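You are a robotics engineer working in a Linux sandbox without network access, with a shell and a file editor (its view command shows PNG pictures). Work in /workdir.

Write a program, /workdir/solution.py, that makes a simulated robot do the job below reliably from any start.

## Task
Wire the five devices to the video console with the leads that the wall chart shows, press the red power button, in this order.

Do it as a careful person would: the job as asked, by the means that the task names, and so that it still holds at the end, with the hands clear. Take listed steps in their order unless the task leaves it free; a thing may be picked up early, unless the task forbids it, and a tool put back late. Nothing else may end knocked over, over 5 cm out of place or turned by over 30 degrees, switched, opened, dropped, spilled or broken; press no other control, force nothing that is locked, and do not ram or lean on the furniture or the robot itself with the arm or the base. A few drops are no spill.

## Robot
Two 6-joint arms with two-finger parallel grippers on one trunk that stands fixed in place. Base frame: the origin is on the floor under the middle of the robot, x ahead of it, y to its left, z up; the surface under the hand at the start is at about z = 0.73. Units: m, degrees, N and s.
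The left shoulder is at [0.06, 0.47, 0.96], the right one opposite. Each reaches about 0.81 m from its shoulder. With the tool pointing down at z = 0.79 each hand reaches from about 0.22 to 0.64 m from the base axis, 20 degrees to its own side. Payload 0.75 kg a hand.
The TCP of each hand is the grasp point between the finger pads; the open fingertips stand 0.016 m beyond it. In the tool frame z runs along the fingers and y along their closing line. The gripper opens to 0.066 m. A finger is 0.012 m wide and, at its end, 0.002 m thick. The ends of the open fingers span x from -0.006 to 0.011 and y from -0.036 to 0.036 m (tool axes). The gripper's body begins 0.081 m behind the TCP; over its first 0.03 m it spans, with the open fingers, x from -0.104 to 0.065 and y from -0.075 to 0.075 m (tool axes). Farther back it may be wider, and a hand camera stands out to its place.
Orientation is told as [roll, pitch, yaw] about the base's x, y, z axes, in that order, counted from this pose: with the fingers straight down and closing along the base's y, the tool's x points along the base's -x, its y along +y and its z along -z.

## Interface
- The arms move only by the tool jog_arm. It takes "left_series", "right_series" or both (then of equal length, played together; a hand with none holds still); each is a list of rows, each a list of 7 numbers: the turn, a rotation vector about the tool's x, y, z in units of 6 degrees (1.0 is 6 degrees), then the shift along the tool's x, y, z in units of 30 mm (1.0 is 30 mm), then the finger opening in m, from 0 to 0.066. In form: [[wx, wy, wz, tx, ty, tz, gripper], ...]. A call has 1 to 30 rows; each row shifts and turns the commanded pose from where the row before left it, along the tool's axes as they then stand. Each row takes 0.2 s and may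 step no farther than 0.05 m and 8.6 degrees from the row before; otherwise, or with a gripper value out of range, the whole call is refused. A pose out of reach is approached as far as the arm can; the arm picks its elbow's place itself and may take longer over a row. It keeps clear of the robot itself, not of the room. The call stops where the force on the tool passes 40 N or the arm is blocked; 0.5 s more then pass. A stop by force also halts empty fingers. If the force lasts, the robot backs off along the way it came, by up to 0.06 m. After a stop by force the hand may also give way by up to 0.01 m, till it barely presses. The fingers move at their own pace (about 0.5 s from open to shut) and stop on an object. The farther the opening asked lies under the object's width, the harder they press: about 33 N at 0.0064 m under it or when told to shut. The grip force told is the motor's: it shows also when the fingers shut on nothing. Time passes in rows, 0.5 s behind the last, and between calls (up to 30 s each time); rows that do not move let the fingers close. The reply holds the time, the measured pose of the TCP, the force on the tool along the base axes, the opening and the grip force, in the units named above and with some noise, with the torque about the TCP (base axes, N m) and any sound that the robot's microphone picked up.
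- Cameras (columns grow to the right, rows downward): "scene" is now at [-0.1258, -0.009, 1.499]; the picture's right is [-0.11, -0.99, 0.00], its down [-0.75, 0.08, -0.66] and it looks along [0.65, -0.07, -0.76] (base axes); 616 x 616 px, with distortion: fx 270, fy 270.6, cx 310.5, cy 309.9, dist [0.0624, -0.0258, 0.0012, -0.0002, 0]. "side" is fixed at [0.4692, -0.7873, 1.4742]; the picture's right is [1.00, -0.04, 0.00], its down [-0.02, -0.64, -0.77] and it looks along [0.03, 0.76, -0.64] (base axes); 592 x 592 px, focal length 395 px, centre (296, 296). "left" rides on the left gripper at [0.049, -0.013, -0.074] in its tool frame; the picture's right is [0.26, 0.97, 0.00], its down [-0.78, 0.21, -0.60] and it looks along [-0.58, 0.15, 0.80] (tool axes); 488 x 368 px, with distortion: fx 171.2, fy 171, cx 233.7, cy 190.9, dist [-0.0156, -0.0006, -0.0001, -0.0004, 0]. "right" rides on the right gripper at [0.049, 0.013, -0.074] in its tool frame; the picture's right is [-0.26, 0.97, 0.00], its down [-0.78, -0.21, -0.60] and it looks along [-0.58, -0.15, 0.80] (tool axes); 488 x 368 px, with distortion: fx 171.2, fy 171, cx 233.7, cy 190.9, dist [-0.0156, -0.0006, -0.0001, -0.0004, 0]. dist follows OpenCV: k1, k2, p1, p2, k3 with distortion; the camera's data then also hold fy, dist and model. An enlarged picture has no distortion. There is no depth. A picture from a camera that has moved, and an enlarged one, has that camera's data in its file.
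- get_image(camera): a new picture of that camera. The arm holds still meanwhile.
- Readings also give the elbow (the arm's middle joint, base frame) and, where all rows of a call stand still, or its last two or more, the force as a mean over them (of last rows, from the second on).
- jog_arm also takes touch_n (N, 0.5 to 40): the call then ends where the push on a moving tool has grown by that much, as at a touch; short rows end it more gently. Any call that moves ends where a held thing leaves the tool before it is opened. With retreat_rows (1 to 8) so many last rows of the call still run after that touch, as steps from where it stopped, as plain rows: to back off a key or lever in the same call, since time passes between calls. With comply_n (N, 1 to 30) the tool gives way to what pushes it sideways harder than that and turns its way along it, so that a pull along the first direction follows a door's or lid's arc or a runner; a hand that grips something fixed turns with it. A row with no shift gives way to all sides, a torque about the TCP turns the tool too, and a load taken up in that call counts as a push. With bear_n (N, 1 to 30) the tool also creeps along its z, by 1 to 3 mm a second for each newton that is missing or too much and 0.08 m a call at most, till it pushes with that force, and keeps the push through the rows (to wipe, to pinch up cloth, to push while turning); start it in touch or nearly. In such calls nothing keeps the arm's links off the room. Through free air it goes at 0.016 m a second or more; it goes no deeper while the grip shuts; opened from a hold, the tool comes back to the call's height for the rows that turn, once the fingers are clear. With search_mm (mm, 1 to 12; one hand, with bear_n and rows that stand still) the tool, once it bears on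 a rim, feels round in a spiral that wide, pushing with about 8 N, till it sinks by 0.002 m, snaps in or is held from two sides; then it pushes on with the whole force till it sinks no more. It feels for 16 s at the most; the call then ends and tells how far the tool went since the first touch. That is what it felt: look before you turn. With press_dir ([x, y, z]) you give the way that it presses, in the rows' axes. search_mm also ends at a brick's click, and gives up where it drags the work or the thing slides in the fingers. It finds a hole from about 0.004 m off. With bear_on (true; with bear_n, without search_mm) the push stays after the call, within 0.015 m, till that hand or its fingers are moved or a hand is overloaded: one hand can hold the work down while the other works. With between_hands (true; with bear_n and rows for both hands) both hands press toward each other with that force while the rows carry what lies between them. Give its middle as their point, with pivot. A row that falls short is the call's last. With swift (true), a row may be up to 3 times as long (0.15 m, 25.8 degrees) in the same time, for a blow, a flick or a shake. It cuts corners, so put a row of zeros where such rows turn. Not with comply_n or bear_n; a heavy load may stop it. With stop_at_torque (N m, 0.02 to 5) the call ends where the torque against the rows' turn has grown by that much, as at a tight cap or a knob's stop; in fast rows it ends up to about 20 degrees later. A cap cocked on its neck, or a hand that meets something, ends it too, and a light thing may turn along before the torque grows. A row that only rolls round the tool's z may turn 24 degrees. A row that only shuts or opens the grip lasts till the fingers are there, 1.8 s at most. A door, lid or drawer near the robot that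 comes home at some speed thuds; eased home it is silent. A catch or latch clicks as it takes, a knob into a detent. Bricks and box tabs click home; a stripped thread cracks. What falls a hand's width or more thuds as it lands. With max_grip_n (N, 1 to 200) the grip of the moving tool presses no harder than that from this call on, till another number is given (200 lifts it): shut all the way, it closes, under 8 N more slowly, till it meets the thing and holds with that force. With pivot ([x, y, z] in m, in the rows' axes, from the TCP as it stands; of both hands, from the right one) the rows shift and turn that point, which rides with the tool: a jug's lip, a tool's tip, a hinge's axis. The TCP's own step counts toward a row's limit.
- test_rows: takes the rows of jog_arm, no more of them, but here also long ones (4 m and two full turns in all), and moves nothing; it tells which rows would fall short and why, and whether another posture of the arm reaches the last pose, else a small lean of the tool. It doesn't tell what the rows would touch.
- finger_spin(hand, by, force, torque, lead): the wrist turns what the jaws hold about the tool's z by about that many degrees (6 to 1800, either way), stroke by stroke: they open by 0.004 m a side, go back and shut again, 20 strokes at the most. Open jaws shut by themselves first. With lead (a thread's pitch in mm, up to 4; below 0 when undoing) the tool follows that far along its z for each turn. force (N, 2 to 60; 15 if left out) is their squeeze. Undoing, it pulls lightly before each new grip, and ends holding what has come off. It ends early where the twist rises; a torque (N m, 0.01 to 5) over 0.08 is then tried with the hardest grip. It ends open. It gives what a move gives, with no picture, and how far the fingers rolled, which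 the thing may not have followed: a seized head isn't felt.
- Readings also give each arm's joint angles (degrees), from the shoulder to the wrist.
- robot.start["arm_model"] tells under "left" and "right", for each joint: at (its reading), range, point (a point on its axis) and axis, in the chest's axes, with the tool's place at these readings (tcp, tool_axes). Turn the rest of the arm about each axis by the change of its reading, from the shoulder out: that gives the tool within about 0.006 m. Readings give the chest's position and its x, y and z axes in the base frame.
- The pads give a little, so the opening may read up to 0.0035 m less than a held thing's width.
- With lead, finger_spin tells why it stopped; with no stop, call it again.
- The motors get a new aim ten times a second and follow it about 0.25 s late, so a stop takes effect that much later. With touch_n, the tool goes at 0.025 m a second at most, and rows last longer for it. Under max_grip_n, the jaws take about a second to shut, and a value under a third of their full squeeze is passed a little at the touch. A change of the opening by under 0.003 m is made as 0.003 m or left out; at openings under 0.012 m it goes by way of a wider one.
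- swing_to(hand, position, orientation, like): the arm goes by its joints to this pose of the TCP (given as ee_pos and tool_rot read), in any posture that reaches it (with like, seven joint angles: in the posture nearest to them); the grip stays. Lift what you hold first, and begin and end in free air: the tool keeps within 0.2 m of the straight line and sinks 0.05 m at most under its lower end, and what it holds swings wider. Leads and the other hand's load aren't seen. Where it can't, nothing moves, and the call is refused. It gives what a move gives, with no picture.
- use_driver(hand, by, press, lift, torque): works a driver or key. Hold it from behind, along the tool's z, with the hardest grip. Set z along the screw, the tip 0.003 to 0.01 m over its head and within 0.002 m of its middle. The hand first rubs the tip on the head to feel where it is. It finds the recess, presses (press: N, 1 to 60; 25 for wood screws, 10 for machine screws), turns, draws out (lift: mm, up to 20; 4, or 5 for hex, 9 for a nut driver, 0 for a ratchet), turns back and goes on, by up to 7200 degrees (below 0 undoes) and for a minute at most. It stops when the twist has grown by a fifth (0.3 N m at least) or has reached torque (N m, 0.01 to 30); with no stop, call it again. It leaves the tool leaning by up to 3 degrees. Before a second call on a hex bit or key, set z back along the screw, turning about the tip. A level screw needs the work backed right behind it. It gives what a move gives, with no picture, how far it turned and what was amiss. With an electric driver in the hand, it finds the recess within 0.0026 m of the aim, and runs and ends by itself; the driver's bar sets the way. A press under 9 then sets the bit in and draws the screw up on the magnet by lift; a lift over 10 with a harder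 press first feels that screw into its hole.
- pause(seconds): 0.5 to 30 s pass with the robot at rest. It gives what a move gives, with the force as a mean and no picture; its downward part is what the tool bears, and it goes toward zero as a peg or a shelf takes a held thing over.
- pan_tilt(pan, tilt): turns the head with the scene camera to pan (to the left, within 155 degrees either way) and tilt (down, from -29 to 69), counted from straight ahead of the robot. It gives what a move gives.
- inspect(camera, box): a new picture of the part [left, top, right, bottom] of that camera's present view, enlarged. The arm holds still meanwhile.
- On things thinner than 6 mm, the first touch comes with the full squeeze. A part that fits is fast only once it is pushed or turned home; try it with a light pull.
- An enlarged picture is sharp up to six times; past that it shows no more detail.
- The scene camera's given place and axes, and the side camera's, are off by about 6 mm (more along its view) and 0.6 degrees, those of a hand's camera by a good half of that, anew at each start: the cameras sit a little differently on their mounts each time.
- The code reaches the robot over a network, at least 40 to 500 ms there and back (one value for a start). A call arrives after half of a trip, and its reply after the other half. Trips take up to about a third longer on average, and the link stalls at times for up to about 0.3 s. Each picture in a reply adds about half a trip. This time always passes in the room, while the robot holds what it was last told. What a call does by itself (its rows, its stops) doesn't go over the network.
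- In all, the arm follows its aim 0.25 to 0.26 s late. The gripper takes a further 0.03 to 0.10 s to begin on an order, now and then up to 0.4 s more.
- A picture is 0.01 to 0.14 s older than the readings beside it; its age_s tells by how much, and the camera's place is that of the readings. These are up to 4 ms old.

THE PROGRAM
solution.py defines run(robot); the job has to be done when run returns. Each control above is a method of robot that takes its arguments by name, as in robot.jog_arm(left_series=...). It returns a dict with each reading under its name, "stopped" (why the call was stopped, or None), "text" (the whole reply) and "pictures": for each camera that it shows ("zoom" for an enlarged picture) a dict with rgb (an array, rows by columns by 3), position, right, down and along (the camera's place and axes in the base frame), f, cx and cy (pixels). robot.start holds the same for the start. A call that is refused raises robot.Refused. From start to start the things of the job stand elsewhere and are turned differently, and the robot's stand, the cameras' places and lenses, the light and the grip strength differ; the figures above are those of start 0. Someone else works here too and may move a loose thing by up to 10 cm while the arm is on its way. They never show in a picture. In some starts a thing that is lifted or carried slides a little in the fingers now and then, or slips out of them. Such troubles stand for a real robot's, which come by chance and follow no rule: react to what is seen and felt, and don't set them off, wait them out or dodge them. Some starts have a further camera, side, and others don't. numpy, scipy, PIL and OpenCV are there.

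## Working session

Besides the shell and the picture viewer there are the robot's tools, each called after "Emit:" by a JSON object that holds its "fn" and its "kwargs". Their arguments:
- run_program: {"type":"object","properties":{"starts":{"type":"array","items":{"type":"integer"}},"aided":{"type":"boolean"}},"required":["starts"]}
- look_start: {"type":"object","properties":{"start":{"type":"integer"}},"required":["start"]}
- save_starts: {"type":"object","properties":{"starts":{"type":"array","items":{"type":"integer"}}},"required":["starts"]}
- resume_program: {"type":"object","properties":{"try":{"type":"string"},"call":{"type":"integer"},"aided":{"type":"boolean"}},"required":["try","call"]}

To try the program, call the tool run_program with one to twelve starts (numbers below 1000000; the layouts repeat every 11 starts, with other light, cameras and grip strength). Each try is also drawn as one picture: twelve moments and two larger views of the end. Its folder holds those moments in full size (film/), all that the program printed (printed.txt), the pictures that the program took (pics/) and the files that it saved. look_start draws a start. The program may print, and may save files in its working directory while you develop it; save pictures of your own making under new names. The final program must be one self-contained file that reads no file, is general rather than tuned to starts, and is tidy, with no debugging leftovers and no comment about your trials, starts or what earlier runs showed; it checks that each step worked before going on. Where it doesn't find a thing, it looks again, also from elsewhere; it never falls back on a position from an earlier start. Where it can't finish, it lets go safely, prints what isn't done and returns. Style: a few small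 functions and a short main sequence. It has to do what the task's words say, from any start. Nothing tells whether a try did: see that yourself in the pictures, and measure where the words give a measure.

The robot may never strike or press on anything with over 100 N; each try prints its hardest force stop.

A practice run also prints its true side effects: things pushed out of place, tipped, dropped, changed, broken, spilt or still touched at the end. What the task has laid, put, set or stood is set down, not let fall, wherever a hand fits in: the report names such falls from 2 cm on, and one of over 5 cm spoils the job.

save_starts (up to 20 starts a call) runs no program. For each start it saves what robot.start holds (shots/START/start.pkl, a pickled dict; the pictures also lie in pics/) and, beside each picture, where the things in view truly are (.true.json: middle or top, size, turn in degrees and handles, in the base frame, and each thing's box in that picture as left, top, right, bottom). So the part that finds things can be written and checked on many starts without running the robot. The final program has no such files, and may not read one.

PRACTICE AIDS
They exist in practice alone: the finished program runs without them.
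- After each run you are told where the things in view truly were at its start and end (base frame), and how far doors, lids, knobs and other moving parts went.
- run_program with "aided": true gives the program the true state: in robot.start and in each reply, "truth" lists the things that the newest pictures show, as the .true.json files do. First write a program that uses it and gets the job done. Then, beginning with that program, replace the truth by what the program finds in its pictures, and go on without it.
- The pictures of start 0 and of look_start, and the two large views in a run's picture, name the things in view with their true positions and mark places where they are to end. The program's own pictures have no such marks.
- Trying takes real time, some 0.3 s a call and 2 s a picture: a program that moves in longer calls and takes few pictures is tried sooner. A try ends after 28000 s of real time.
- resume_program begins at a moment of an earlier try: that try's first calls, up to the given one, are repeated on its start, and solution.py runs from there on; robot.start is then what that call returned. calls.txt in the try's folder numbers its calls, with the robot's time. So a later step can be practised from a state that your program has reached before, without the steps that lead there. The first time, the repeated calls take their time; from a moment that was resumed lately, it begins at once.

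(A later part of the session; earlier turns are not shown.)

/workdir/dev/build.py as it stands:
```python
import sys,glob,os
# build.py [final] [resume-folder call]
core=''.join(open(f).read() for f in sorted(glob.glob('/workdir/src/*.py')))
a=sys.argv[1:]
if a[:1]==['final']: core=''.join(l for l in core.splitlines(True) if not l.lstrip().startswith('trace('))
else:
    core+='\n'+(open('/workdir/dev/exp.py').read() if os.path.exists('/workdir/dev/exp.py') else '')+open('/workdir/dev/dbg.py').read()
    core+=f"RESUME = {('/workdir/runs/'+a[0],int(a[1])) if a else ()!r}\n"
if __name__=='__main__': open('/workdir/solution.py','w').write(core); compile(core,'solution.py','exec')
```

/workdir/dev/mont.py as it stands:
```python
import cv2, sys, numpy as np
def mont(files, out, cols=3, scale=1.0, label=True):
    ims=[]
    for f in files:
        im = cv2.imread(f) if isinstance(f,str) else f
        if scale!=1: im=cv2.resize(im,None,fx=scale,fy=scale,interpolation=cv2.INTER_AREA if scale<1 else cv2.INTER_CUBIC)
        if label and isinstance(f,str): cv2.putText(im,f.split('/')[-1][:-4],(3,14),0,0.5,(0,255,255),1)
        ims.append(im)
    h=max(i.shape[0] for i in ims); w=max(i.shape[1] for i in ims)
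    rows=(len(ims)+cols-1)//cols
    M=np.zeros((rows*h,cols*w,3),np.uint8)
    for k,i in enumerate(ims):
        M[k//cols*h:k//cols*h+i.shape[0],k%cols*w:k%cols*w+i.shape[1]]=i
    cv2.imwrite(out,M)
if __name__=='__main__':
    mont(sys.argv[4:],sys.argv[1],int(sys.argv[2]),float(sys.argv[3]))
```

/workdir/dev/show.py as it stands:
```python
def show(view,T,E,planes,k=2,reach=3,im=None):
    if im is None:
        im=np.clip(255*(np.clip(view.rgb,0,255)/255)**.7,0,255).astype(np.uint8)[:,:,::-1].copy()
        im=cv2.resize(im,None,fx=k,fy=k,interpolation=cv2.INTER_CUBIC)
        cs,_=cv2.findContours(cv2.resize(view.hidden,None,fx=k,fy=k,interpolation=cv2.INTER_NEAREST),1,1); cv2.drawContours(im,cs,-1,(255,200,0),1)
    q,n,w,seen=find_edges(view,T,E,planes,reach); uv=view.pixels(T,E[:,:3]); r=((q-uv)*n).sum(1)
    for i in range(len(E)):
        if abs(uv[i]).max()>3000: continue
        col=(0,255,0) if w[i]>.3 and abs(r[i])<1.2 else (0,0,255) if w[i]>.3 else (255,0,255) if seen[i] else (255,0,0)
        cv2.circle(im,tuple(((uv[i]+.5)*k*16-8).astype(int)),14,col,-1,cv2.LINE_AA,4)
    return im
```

```bash
cd /workdir; python3 dev/sm.py 016 26 | cut -c1-190 | head -60; grep park runs/016_start26/log.txt | awk 'NR%6==1' | head
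```

```text
## 016_start26
 28 yd l (-56,16,16) b16 t30 relay s100 w10.4 ->[-85,30,12]
 47 rd l (-102,269,30) b16 t30 relay s100 w18.9 ->[-85,299,24]
 66 yc r (-36,-53,15) b16 t30 relay s100 w10.4 ->[-85,-14,0]
 85 wc r (-73,-140,-4) b16 t30 s100 w15.2 s67 |15N:6 SNAP|20N:11
114 rc l (-68,204,31) b16 t30 relay s100 w18.9 ->[-85,246,0]
133 wd r (-77,-212,-4) b16 t30 relay s99 w15.2 ->[-100,-271,-36]
152 bc r (-62,-299,4) b16 t30 relay s80 w18.9 ->[-70,-129,36]
171 gd l (-84,62,-24) b16 t30 relay s100 w10.7 ->[-70,-72,-36]
190 bc r (-70,-131,34) b16 t30 relay s82 w18.9 ->[-70,-126,36]
209 bc r (-72,-129,36) b16 t26 relay s80 w19.2 ->[-70,-126,36]
228 bc r (-71,-127,36) b16 t30 relay s80 w18.9 ->[-70,-126,36]
247 bc r (-69,-127,34) b16 t30 relay s79 w18.9 ->[-70,-126,36]
266 gc l (-33,126,-28) b16 t30 relay s95 w10.7 ->[-85,85,36]
285 bc r (-69,-127,34) b16 t30 relay s79 w18.9 ->[-70,-127,36]
304 bc r (-71,-129,36) b16 t30 relay s81 w19.2 ->[-70,-127,36]
323 bc r (-68,-130,34) b16 t30 relay s80 w19.2 ->[-70,-127,36]
342 bc r (-69,-129,34) b16 t30 relay s80 w19.2 ->[-70,-127,36]
361 gc l (-61,77,4) b16 t30 relay s96 w10.4 ->[-145,43,12]
380 rc l (-124,212,54) b16 t30 s100 w18.9 s90 |20N:6 SNAP|24N:10
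410 rd l (-142,245,38) b16 t30 s100 w18.9 s88 |20N:6 SNAP|24N:10
440 gc l (-122,27,-26) b16 t30 relay s98 w10.7 ->[-70,55,12]
459 gd r (-134,-47,-68) b13 t17 relay way0.07 s99[0 -0 1 0 9 4] w10.4 ->[-85,-56,-12]
478 gc l (-52,44,-15) b16 t30 relay s89 w10.4 ->[-145,71,24]
497 bd r (-53,-375,-22) b16 t30 s79 w18.9 s79 |15N:6 SNAP|20N:10
526 gd r (-121,-26,-52) b13 t17 relay s98[-2 -3 5 -0 -1 -0] w10.4 ->[-70,-181,-12]
545 bc r (-68,-131,15) b16 t30 s74 w18.9 s78 |15N:5 SNAP|20N:10
574 gc l (-105,39,-23) b16 t30 relay s93 w10.7 ->[-70,-61,-12]
593 gc r (-69,-65,-28) b16 t30 s88 w10.4 s70 |15N:11 SNAP|20N:16
622 gd r (-147,-145,-122) b16 t-0 relay noloc s100 w10.7 ->[-85,-141,-24]
641 gd r (-101,-157,-79) b16 t30 s100 w10.7 s73[-0 -0 1 -0 7 1] |15N:2 s69 |15N:11 SNAP|20N:16
682 yd l (-85,29,16) b37 t30 s78 w5.2 ->[-115,41,12]
701 yd l (-112,42,14) b16 t30 s100 w10.4 s78 |15N:7 SNAP|20N:10
730 wd r (-99,-275,-41) b16 t30 s100 w14.8 s65 |15N:6 SNAP|20N:9
759 yc r (-18,-20,6) b37 t30 relay s95 w5.2 ->[-115,45,0]
778 yc l (-91,17,20) b9 t30 way0.26 s85[-2 -1 -0 0 6 -6] w10.4 ->[-70,28,0]
797 yc l (-64,36,20) b16 t30 s96[-3 -1 -0 0 12 -7] w10.7 s88 |15N:6 SNAP|20N:11
826 home! -0.1/-0/78 -0.1/0/81 0.6/-1/96 0.5/-1/84 -0.1/-1/100 0.0/-1/100 -0.3/-1/84 -1.0/-2/100 -0.2/-0/83 -0.1/-0/100
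826 !sure? console SCREEN s97 depth-0.1
835 home! -0.2/-0/78 -0.1/0/81 0.6/-1/96 0.5/-1/88 -0.1/-1/100 0.1/-1/100 -0.3/-1/84 -0.2/-0/80 -0.1/-0/100
836 button w0.0 0N:-0.2 CLICK 4N:0.8 lamp 102 !The five devices are wired and the console is on.
   errands 36 snaps 10 pressed
[2] park [ 2.79  1.00  1.62 -0.25  0.50  0.09]
[83] park [ 2.44  1.60  2.63  0.10  0.80 -0.18]
[207] park [ 2.20  1.60  1.62  0.10  0.50 -0.17]
[321] park [ 3.18  1.10  3.71 -0.05  0.80 -0.09]
[457] park [ 2.17 -0.90  2.56  0.00  0.70  0.00]
[591] park [ 2.05 -0.90  3.55 -0.05  1.00  0.09]
[757] park [ 6.27  0.80  5.85  0.45  1.50 -0.27]
```

```bash
cd /workdir; python3 dev/sm.py 016 26 -p | cut -c1-150 | sed -n 9,44p; cat dev/mp.py; python3 dev/mp.py 016_start23 0.62 8 17
```

```text
 85 wc r (-73,-140,-4) b16 t30 s100 w15.2 s67 |15N:6 SNAP|20N:11
      plan 8.1 Rr(25) Wr(-26) Bl(-19) Gr(-6) Gl(7) Gr Gl Rr Rl Yl Br Yr Bl Wr | r>g
114 rc l (-68,204,31) b16 t30 relay s100 w18.9 ->[-85,246,0]
      plan 13.5 Wr(-26) Bl(-19) Gr(-6) Gl(7) Gr Gl Rr Rl Yl Br Yr Bl Wr | r>g
133 wd r (-77,-212,-4) b16 t30 relay s99 w15.2 ->[-100,-271,-36]
      plan 12.4 Bl(-19) Gr(-6) Gl(7) Gr Gl Rr Rl Yl Br Yr Bl Wr | r>g
152 bc r (-62,-299,4) b16 t30 relay s80 w18.9 ->[-70,-129,36]
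      plan 12.8 Gr(-6) Bl(-18) Br Gl(7) Gr Gl Rr Rl Yl Yr Bl Wr | r>g b>w
171 gd l (-84,62,-24) b16 t30 relay s100 w10.7 ->[-70,-72,-36]
      plan 8.4 Bl(-18) Br Gl(7) Gr Gl Rr Rl Yl Yr Bl Wr | r>g g>y b>w
190 bc r (-70,-131,34) b16 t30 relay s82 w18.9 ->[-70,-126,36]
      plan 8.9 Bl(-18) Gl(8) Gr Gl Rr Rl Yl Yr Br Bl Wr | r>g g>y b>w
209 bc r (-72,-129,36) b16 t26 relay s80 w19.2 ->[-70,-126,36]
      plan 9.5 Bl(-18) Gl(7) Gr Gl Rr Rl Yl Yr Br Bl Wr | r>g g>y b>w
228 bc r (-71,-127,36) b16 t30 relay s80 w18.9 ->[-70,-126,36]
      plan 10.0 Bl(-18) Gl(7) Gr Gl Rr Rl Yl Yr Br Bl Wr | r>g g>y b>w
247 bc r (-69,-127,34) b16 t30 relay s79 w18.9 ->[-70,-126,36]
      plan 10.5 Gl(8) Bl(-18) Gr Gl Rr Rl Br Yl Yr Bl Wr | r>g g>y b>w
266 gc l (-33,126,-28) b16 t30 relay s95 w10.7 ->[-85,85,36]
      plan 13.1 Bl(-18) Rr Rl Gr Gl(-6) Yl Yr Br Gl Bl Wr | r>g g>y b>w
285 bc r (-69,-127,34) b16 t30 relay s79 w18.9 ->[-70,-127,36]
      plan 13.3 Bl(-18) Rr Rl Gr Gl(-6) Yl Yr Br Gl Bl Wr | r>g g>y b>w
304 bc r (-71,-129,36) b16 t30 relay s81 w19.2 ->[-70,-127,36]
      plan 13.8 Bl(-18) Rr Rl Gr Gl(-6) Yl Yr Br Gl Bl Wr | r>g g>y b>w
323 bc r (-68,-130,34) b16 t30 relay s80 w19.2 ->[-70,-127,36]
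      plan 14.3 Bl(-18) Rr Rl Gr Gl(-6) Yl Yr Br Gl Bl Wr | r>g g>y b>w
342 bc r (-69,-129,34) b16 t30 relay s80 w19.2 ->[-70,-127,36]
      plan 14.5 Gl(2) Gr(-6) Gl Rr Rl Yl Br Yr Bl Wr Gr | r>g g>y b>w
361 gc l (-61,77,4) b16 t30 relay s96 w10.4 ->[-145,43,12]
      plan 8.6 Rr Rl Gr(-6) Br Gl Yl Yr Bl Wr Gr | r>g g>y b>w
380 rc l (-124,212,54) b16 t30 s100 w18.9 s90 |20N:6 SNAP|24N:10
      plan 7.6 Rl Gr(-6) Br Gl Yl Yr Bl Wr Gr | r>g g>y b>w
410 rd l (-142,245,38) b16 t30 s100 w18.9 s88 |20N:6 SNAP|24N:10
      plan 10.4 Gl(6) Br Gr(-6) Gl Yl Yr Bl Wr Gr | r>g g>y b>w
440 gc l (-122,27,-26) b16 t30 relay s98 w10.7 ->[-70,55,12]
      plan 10.8 Gr(-6) Gl(6) Gl Yl Yr Br Bl Wr Gr | r>g g>y b>w
# maps of a run: mp.py run [scale] [from] [to]
import sys,glob; sys.path.insert(0,'/workdir/dev')
from mont import mont
a=sys.argv; lo,hi=(int(a[3]),int(a[4])) if len(a)>4 else (0,9999)
F=sorted((f for f in glob.glob(f'/workdir/runs/{a[1]}/map*.jpg') if lo<=int(f.split('map')[-1][:-4])<=hi),key=lambda f:int(f.split('map')[-1][:-4])); s=float(a[2]) if len(a)>2 else .5
mont(F,'/workdir/tmp/a.png',max(1,int(1800/(850*s))),s)Traceback (most recent call last):
  File "/workdir/dev/mp.py", line 6, in <module>
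    mont(F,'/workdir/tmp/a.png',max(1,int(1800/(850*s))),s)
    ~~~~^^^^^^^^^^^^^^^^^^^^^^^^^^^^^^^^^^^^^^^^^^^^^^^^^^^
  File "/workdir/dev/mont.py", line 9, in mont
    h=max(i.shape[0] for i in ims); w=max(i.shape[1] for i in ims)
ValueError: max() iterable argument is empty
```

View /workdir/tmp/a.png

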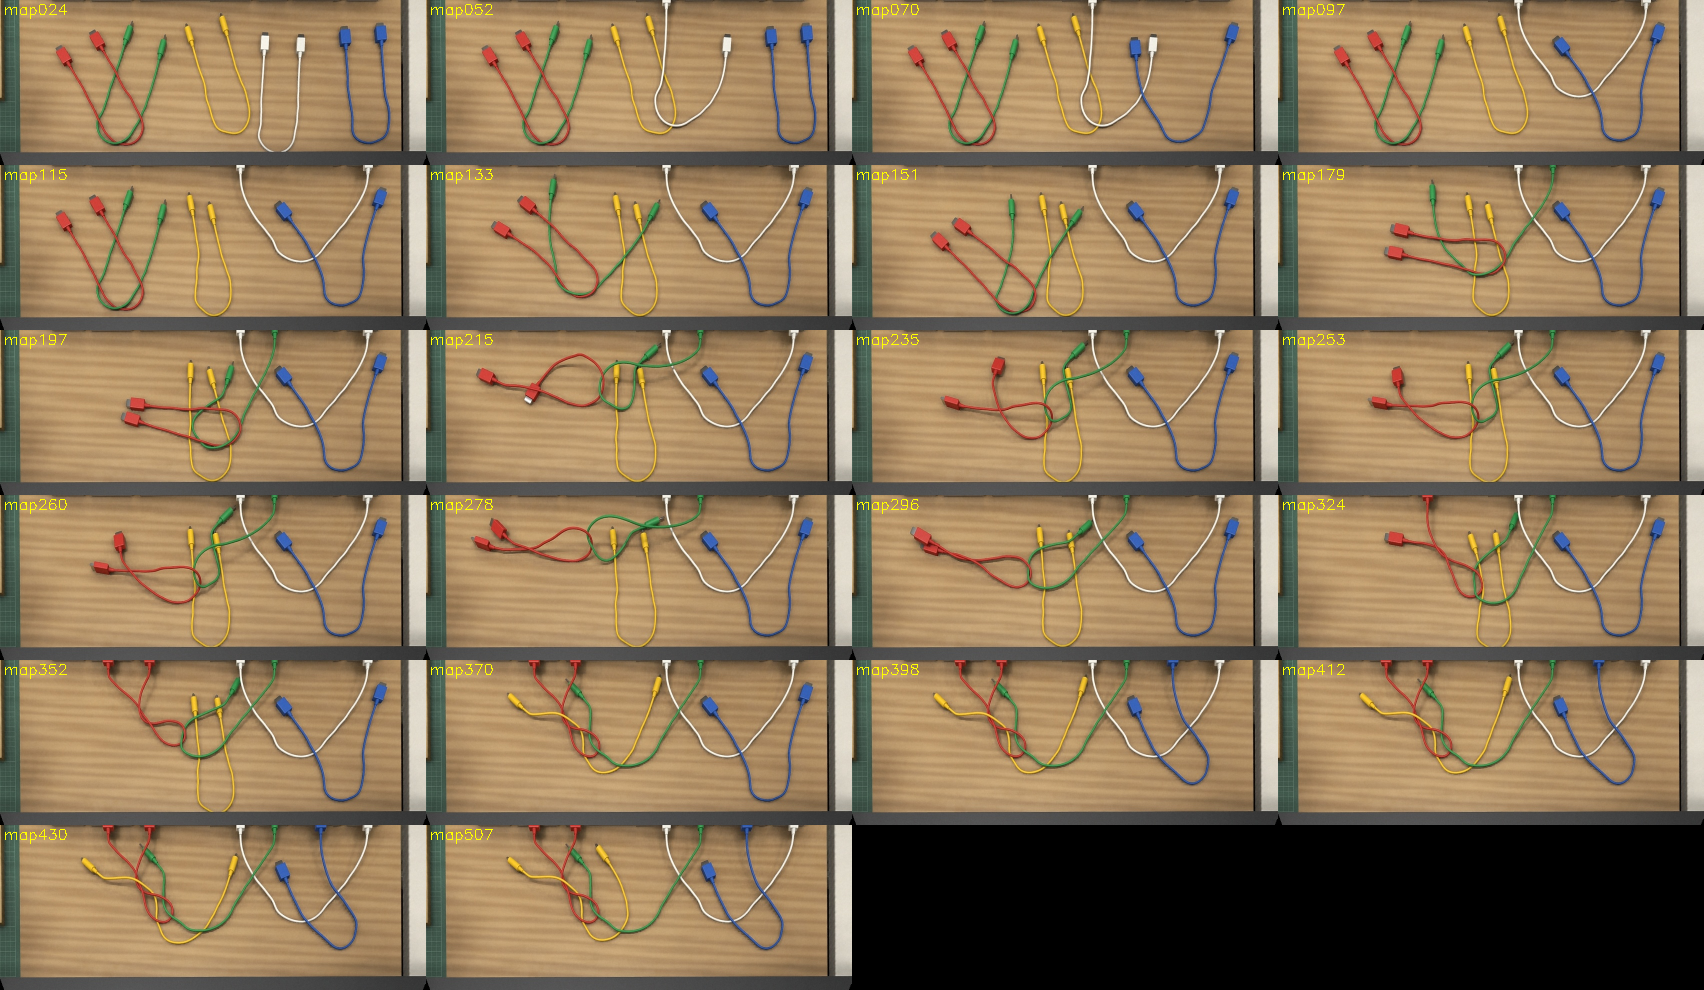

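```bash
cd /workdir; python3 dev/mp.py 016_start23 0.52 0 440
```

```text
(no output)
```

View /workdir/tmp/a.png

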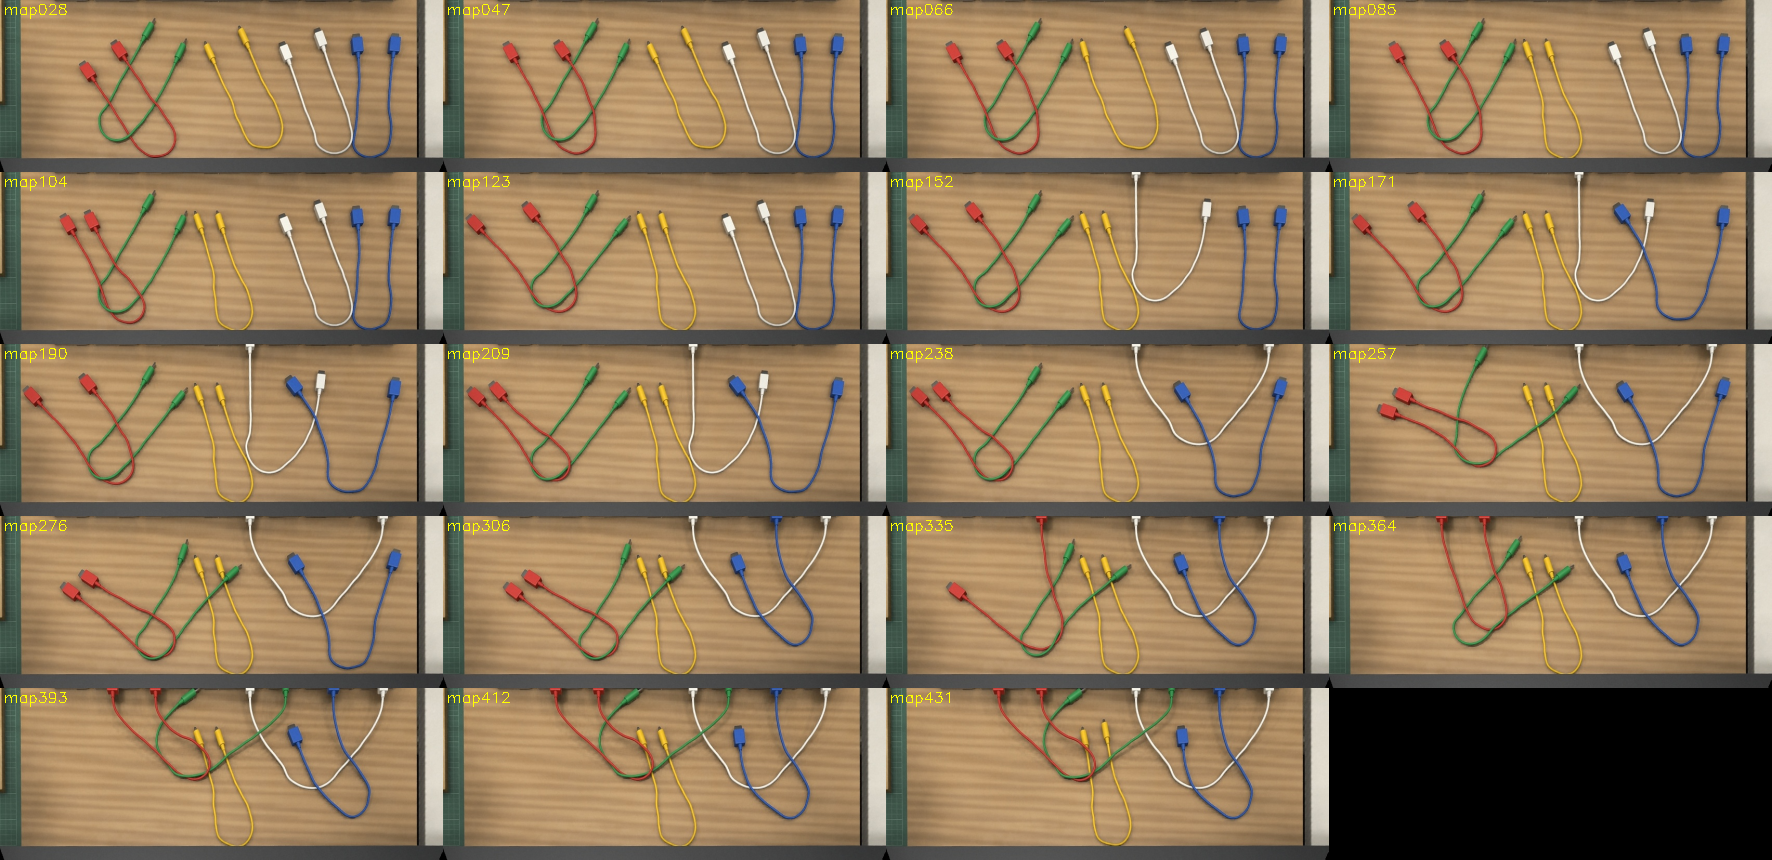

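```bash
cd /workdir; cat dev/t14.py; python3 dev/t14.py 2>&1 | head -70; python3 dev/mp.py 016_start26 0.52 340 830
```

```text
import sys; sys.path.insert(0,'dev'); sys.argv=['x','final']
import build,pickle,time; exec(build.core)
class R: start=pickle.load(open('shots/0/start.pkl','rb'))
arm=Arm(R,'left'); arm.row=shift(.526,0,.73)
ys=np.arange(-.3,.42,.01)
t=time.time()
for tilt in (30,26,17,8,0):
  for x in (-.05,-.08,-.12,-.16):
    out=[]
    for h in (-30,-15,0,15,30):
        ok=[y for y in ys if arm.reaches(shift(x,y,.006)@turn('z',h)@grip_on(JACK,tilt))]
        out.append(f'{h}:[{min(ok)*100:.0f},{max(ok)*100:.0f}|{round((max(ok)-min(ok))*100)+1-len(ok)}]' if ok else '-')
    print(tilt,x,*out)
for tilt in (30,26):
  for slack in (0,3):
    ok=[y for y in ys if arm.reaches(shift(0,y,SOCKET_Z)@grip_on(JACK,tilt),slack)]; print('seat',tilt,slack,min(ok),max(ok),len(ok))
print((time.time()-t)/100/72)
30 -0.05 -30:[-8,17|0] -15:[-6,27|0] 0:[-3,38|0] 15:[0,41|0] 30:[4,41|0]
30 -0.08 -30:[-10,14|0] -15:[-7,28|0] 0:[-5,36|0] 15:[-1,41|0] 30:[2,41|0]
30 -0.12 -30:[-12,17|0] -15:[-9,26|0] 0:[-6,34|0] 15:[-3,41|0] 30:[0,41|0]
30 -0.16 -30:[-13,18|0] -15:[-11,25|0] 0:[-8,33|0] 15:[-5,40|0] 30:[-1,41|0]
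26 -0.05 -30:[-7,26|0] -15:[-5,27|0] 0:[-2,38|0] 15:[1,41|0] 30:[4,41|0]
26 -0.08 -30:[-9,21|0] -15:[-7,27|0] 0:[-4,38|0] 15:[-1,41|0] 30:[2,41|0]
26 -0.12 -30:[-11,17|0] -15:[-9,29|0] 0:[-6,37|0] 15:[-3,41|0] 30:[0,41|0]
26 -0.16 -30:[-12,19|0] -15:[-10,28|0] 0:[-8,35|0] 15:[-5,41|0] 30:[-2,41|0]
17 -0.05 -30:[-4,41|0] -15:[-3,41|0] 0:[-1,41|0] 15:[1,41|0] 30:[4,41|0]
17 -0.08 -30:[-6,41|0] -15:[-5,41|0] 0:[-3,41|0] 15:[-1,41|0] 30:[2,41|0]
17 -0.12 -30:[-8,41|0] -15:[-7,41|0] 0:[-5,41|0] 15:[-3,41|0] 30:[-1,41|0]
17 -0.16 -30:[-10,30|0] -15:[-9,31|0] 0:[-7,36|0] 15:[-5,41|0] 30:[-3,41|0]
8 -0.05 -30:[0,41|0] -15:[0,41|0] 0:[1,41|0] 15:[3,41|0] 30:[4,41|0]
8 -0.08 -30:[-3,41|0] -15:[-2,41|0] 0:[-1,41|0] 15:[0,41|0] 30:[2,41|0]
8 -0.12 -30:[-5,41|0] -15:[-4,41|0] 0:[-3,41|0] 15:[-2,41|0] 30:[-1,41|0]
8 -0.16 -30:[-7,41|0] -15:[-7,41|0] 0:[-6,41|0] 15:[-4,41|0] 30:[-3,41|0]
0 -0.05 -30:[3,41|0] -15:[4,41|0] 0:[4,41|0] 15:[4,41|0] 30:[5,41|0]
0 -0.08 -30:[1,41|0] -15:[1,41|0] 0:[1,41|0] 15:[2,41|0] 30:[2,41|0]
0 -0.12 -30:[-2,41|0] -15:[-2,41|0] 0:[-2,41|0] 15:[-1,41|0] 30:[-1,41|0]
0 -0.16 -30:[-5,41|0] -15:[-4,41|0] 0:[-4,41|0] 15:[-4,41|0] 30:[-3,41|0]
seat 30 0 2.7755575615628914e-16 0.3800000000000006 39
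seat 30 3 -0.009999999999999731 0.41000000000000064 43
seat 26 0 2.7755575615628914e-16 0.41000000000000064 42
seat 26 3 2.7755575615628914e-16 0.41000000000000064 42
0.020452722079224057
```

View /workdir/tmp/a.png

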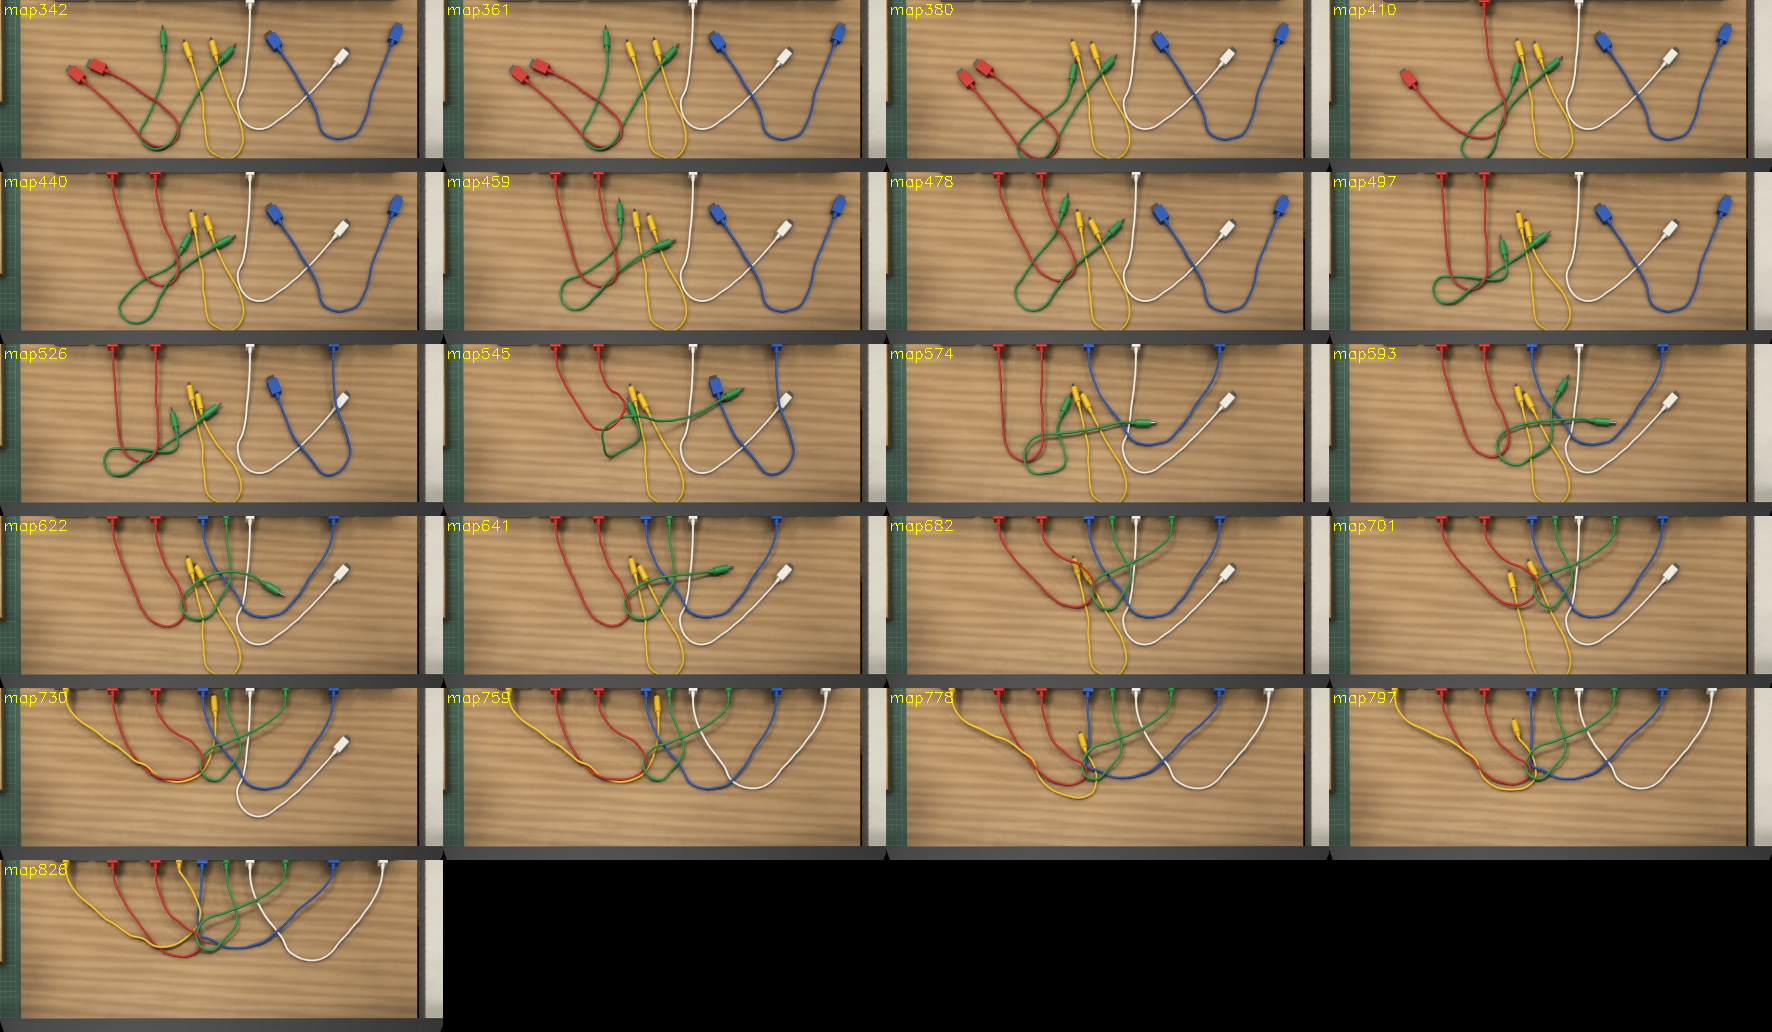

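```bash
cd /workdir; cp -r src tmp/src_016; cat dev/dbg.py; cat dev/sm.py; cat dev/replay.py
```

```text
# ======================= development only =======================
import pickle as _pk, os as _os, sys as _sys, json as _js, traceback as _tb, copy as _cp
np.set_printoptions(precision=2, suppress=True, linewidth=220, floatmode='fixed', sign=' ')
K6 = np.r_[[1e3] * 3, [180 / np.pi] * 3]
def tw(T): return untwist(T) * K6
class Tape:
    def __init__(s, robot, folder=None, upto=0, logname='log.txt'):
        s.robot, s.calls, s.upto, s.old, s.log = robot, [], upto, None, open(logname, 'w')
        if folder:
            s.old = _pk.load(open(folder + '/tape.pkl', 'rb')); s.start = s.old['start']; s.upto = min(upto, len(s.old['calls']))
        else: s.start = robot.start
        s.counts = {}; s.folder = folder; s.Refused = robot.Refused if robot else KeyError
    def __getattr__(s, name):
        def call(**kw):
            n = len(s.calls)
            if n < s.upto:
                nm, okw, r, src = s.old['calls'][n]; src = src or s.folder
                assert nm == name, f'tape diverged at call {n + 1}: {nm} vs {name}'
                s.calls.append((nm, okw, r, src))
                if isinstance(r, str): raise s.Refused(r)
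                r = _cp.deepcopy(r)
                for cam, p in r['pictures'].items():
                    files = sorted((f for f in _os.listdir(src + '/pics') if f.endswith('.png')), key=lambda f: int(f.split('_')[0]))
                    total = _pk.load(open(src + '/tape.pkl', 'rb'))['calls'] if src not in s.counts else None
                    if total: s.counts[src] = [i for i, c in enumerate(total) if c[3] is None and not isinstance(c[2], str) and c[2]['pictures']]
                    p['rgb'] = cv2.imread(f'{src}/pics/' + files[s.counts[src].index(n) - len(s.counts[src])])[:, :, ::-1].copy()
                return r
            if s.robot is None: raise SystemExit('tape ended')
            try: r = getattr(s.robot, name)(**kw)
            except s.Refused as e:
                s.calls.append((name, kw, str(e), None)); raise
            t = dict(r); t['pictures'] = {c: dict({k: v for k, v in p.items() if k != 'rgb'}, file=f'{n + 2:03d}_{c}.png') for c, p in r['pictures'].items()}
            s.calls.append((name, kw, t, None))
            if r.get('stopped'): say('   STOP', r['stopped'][:150])
            for l in r['text'].split('\n'):
                if any(w in l for w in ('sound', 'click', 'thud', 'heard', 'microphone')): say('   HEARD', l[:150])
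            return r
        return call
    def save(s): _pk.dump(dict(start=s.start, calls=s.calls), open('tape.pkl', 'wb')); s.log.flush()
TAPE = None; FITS = []
def say(*a):
    TAPE.log.write(f'[{len(TAPE.calls)}] ' + ' '.join(str(round(float(x), 4)) if isinstance(x, (float, np.floating)) else str(x) for x in a) + '\n'); TAPE.log.flush()
_print = print
def print(*a): say(*a)
_locate = Arm.locate
def locate(self, view, sockets, search=False):
    before = self.tool; ok = _locate(self, view, sockets, search); f = FITS[-1][4]
    say('  locate', self.side[0], ok, (self.tool[:3, 3] * 1e3).round().astype(int), 'moved', (self.tool[:3, 3] - before[:3, 3]) * 1e3, tw(self.tool @ inv(before))[3:], 'share', round(f.share, 2))
    return ok
Arm.locate = locate
_fit_edges = fit_edges
def fit_edges(view, planes, edges_at, prior, covariance, reaches, start=None):
    f = _fit_edges(view, planes, edges_at, prior, covariance, reaches, start)
    if TAPE.robot is not None: del FITS[:]
    v = _cp.copy(view); v.hidden = view.hidden.copy()
    FITS.append((len(TAPE.calls), v, planes, edges_at(f.pose), f, _sys._getframe(1).f_code.co_name, prior))
    return f
_run = run
def run(robot):
    global TAPE
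    TAPE = Tape(robot, *RESUME)
    try: _run(TAPE)
    except Exception: _print(_tb.format_exc()[-1500:]); say(_tb.format_exc())
    finally: TAPE.save()
_jog = Arm.jog
def jog(self, aims, *a, **k):
    r = _jog(self, aims, *a, **k)
    if VERBOSE: say('    jog', self.side[0], self.tool[:3, 3] * 1e3, tw(self.tool @ inv(leaning(TILT)))[3:], 'F', self.force, 'lead', (self.aim[:3, 3] - self.reading[:3, 3]) * 1e3, 'w', round(float(self.width) * 1e3, 1))
    return r
Arm.jog = jog
VERBOSE = False
def note(tag, arm, colour, plug):
    r = TAPE.calls[-1][2]; t = [x for x in r.get('truth') or [] if x.get('name') == colour + ' plug']
    if t:
        mid = apply(plug, (t[0]['size'][2] / 2 - 0.038, 0, 0)); m = [apply(inv(arm.row), x['centre']) for x in t]; k = int(np.argmin([np.linalg.norm(p - mid) for p in m]))
        say('   truth', tag, 'est', mid * 1e3, 'true', m[k] * 1e3, 'est-true', (mid - m[k]) * 1e3, 'base', np.array(t[k]['centre']) * 1e3)


trace = say
def print(*a): say('PRINT', *a); _print(*a)
_lap = look_at_plug
def look_at_plug(arm, colour, kind, plug, *a):
    found, share = _lap(arm, colour, kind, plug, *a)
    say('  plug', tw(inv(plug) @ found), round(float(share), 2), 'w', round(float(arm.width) * 1e3, 1)); note('', arm, colour, arm.tool @ found)
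    return found, share
_grip = Arm.grip
def grip(self, opening):
    f, z = self.force, self.tool[2, 3]; _grip(self, opening)
    if opening == 0: say('  shut', round(float(self.width) * 1e3, 1), 'z', round(z * 1e3, 1), f, np.degrees(self.joints).round().astype(int))
Arm.grip = grip
_survey = Desk.survey
def survey(self):
    m = _survey(self); cv2.imwrite(f'map{len(TAPE.calls):03d}.jpg' if TAPE.robot else '/workdir/tmp/map.jpg', np.clip(m.rgb[::-1, ::-1, ::-1] * 1.2, 0, 255).astype(np.uint8)); return m
Desk.survey = survey
# compact summary of runs: sm.py 013 [start ...]
import sys,glob,re,os
def summary(f):
    print('##',f.split('/')[-1]); out=None; lines=[]
    for l in open(f+'/log.txt'):
        m=re.match(r'\[(\d+)\] *(.*)',l)
        if not m:
            if l.strip() and ('Error' in l or 'Trouble' in l): lines.append('   '+l.strip()[:150])
            continue
        n,t=m.groups(); nums=lambda s:[float(x) for x in re.findall(r'-?\d+\.?\d*',s)]
        if t.startswith('cost'): cost=float(t.split()[1])
        if t.startswith('plan '): plan=t[5:]
        if t.startswith('=====') and '-p' in sys.argv: lines.append(f'      plan {cost:.1f} {plan}')
        if t.startswith('====='):
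            w=t.split(); v=nums(t[t.index('['):]); side=re.search(r'(left|right) \[',t).group(1)[0]
            lines.append(f"{n:>3} {w[1][0]}{'c' if w[2]=='console' else 'd'} {side} ({v[0]:.0f},{v[1]:.0f},{v[2]:.0f}) b{v[3]*1e3:.0f} t{-v[4]:.0f}"+('' if w[-1]=='True' else ' relay')+(f' way{v[5]}' if v[5]>0.02 else ''))
        elif not lines: continue
        elif t.startswith('plug'):
            v=nums(t); lines[-1]+=f" s{v[6]:.2f}"[0:2]+f"{v[6]*100:.0f}"+(f"[{' '.join(f'{x:.0f}' for x in v[:6])}]" if max(map(abs,v[:3]))>3.5 or max(map(abs,v[3:6]))>6 else '')
        elif t.startswith('shut'): lines[-1]+=f" w{nums(t)[0]:.1f}"
        elif t.startswith('near'): lines[-1]+=' |'; last=None
        elif t.startswith('push'): v=nums(t); lines[-1]=re.sub(r'\|[^| ]*$','',lines[-1])+f"|{v[0]:.0f}N:{v[1]:.0f}"
        elif t.startswith('HEARD'): lines[-1]+=' '+(re.findall(r'snap|click|thud|crack',t) or [t[:50]])[0].upper()
        elif t.startswith('stopover'): lines[-1]+=' ->'+str([int(x) for x in nums(t)]).replace(' ','')
        elif t.startswith(('STOP','PRINT')): lines[-1]+=' !'+t.replace('A step went wrong: ','')[5:75].strip()
        elif t.startswith('locate') and 'False' in t: lines[-1]+=' noloc'
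        elif t.startswith('sure?'): lines.append(f'{n} !{t}')
        elif t.startswith('depth'): lines[-1]+=f' depth{nums(t)[0]:.1f}'
        elif t.startswith('home?'):
            v=nums(t)
            if 'home' not in lines[-1][:9]: lines.append(f'{n} home!')
            lines[-1]+=f' {v[0]:.1f}/{v[5]:.0f}/{v[6]*100:.0f}'
        elif t.startswith('lamp'): lines[-1]+=' '+t
        elif t.startswith('button'): lines.append(f'{n} button')
        elif t.startswith('press'): v=nums(t); lines[-1]+=f" {v[0]:.0f}N:{v[3]:.1f}"
    return lines
if __name__=='__main__':
    short='-s' in sys.argv; a=[x for x in sys.argv[1:] if x[0]!='-']
    for f in sorted(glob.glob(f'/workdir/runs/{a[0]}_start*'),key=lambda f:int(f.split('start')[-1])):
        if len(a)>1 and f.split('start')[-1] not in a[1:]: continue
        L=summary(f)
        for l in L:
            if not short or re.search(r'!|way|least|\|.*\||\[.*\].*w\d|noloc|Error|Trouble|THUD',l) or 'button' not in l and 'SNAP' not in l and 'relay' not in l: print(l)
        print('   errands',sum(bool(re.match(r' *\d+ [rygbw][cd] ',l)) for l in L),'snaps',sum(l.count('SNAP') for l in L),'pressed' if any('button' in l for l in L) else 'NO BUTTON')
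import sys,os; sys.path.insert(0,'/workdir/dev')
from mont import mont
def replay(folder,upto=10**6,src=None):
    argv=sys.argv; sys.argv=['x']; import importlib,build; importlib.reload(build); sys.argv=argv
    G={}; exec(compile(open(src).read() if src else build.core,'core','exec'),G); exec(open('/workdir/dev/show.py').read(),G)
    G['TAPE']=G['Tape'](None,'/workdir/runs/'+folder,upto,'/workdir/tmp/replay.txt')
    try: G['_run'](G['TAPE'])
    except (SystemExit,AssertionError) as e: print(e)
    return G
def overlay(G,fit,k=2,crop=None):
    import cv2
    n,v,planes,E,f,who,prior=fit; im=G['show'](v,f.pose,E,planes,k)
    if crop: h,w=im.shape[:2]; im=im[int(h*crop[1]):int(h*crop[3]),int(w*crop[0]):int(w*crop[2])].copy()
    cv2.putText(im,f'{n} {who} {f.share:.2f}',(5,20),0,.7,(0,255,255),2); return im
```

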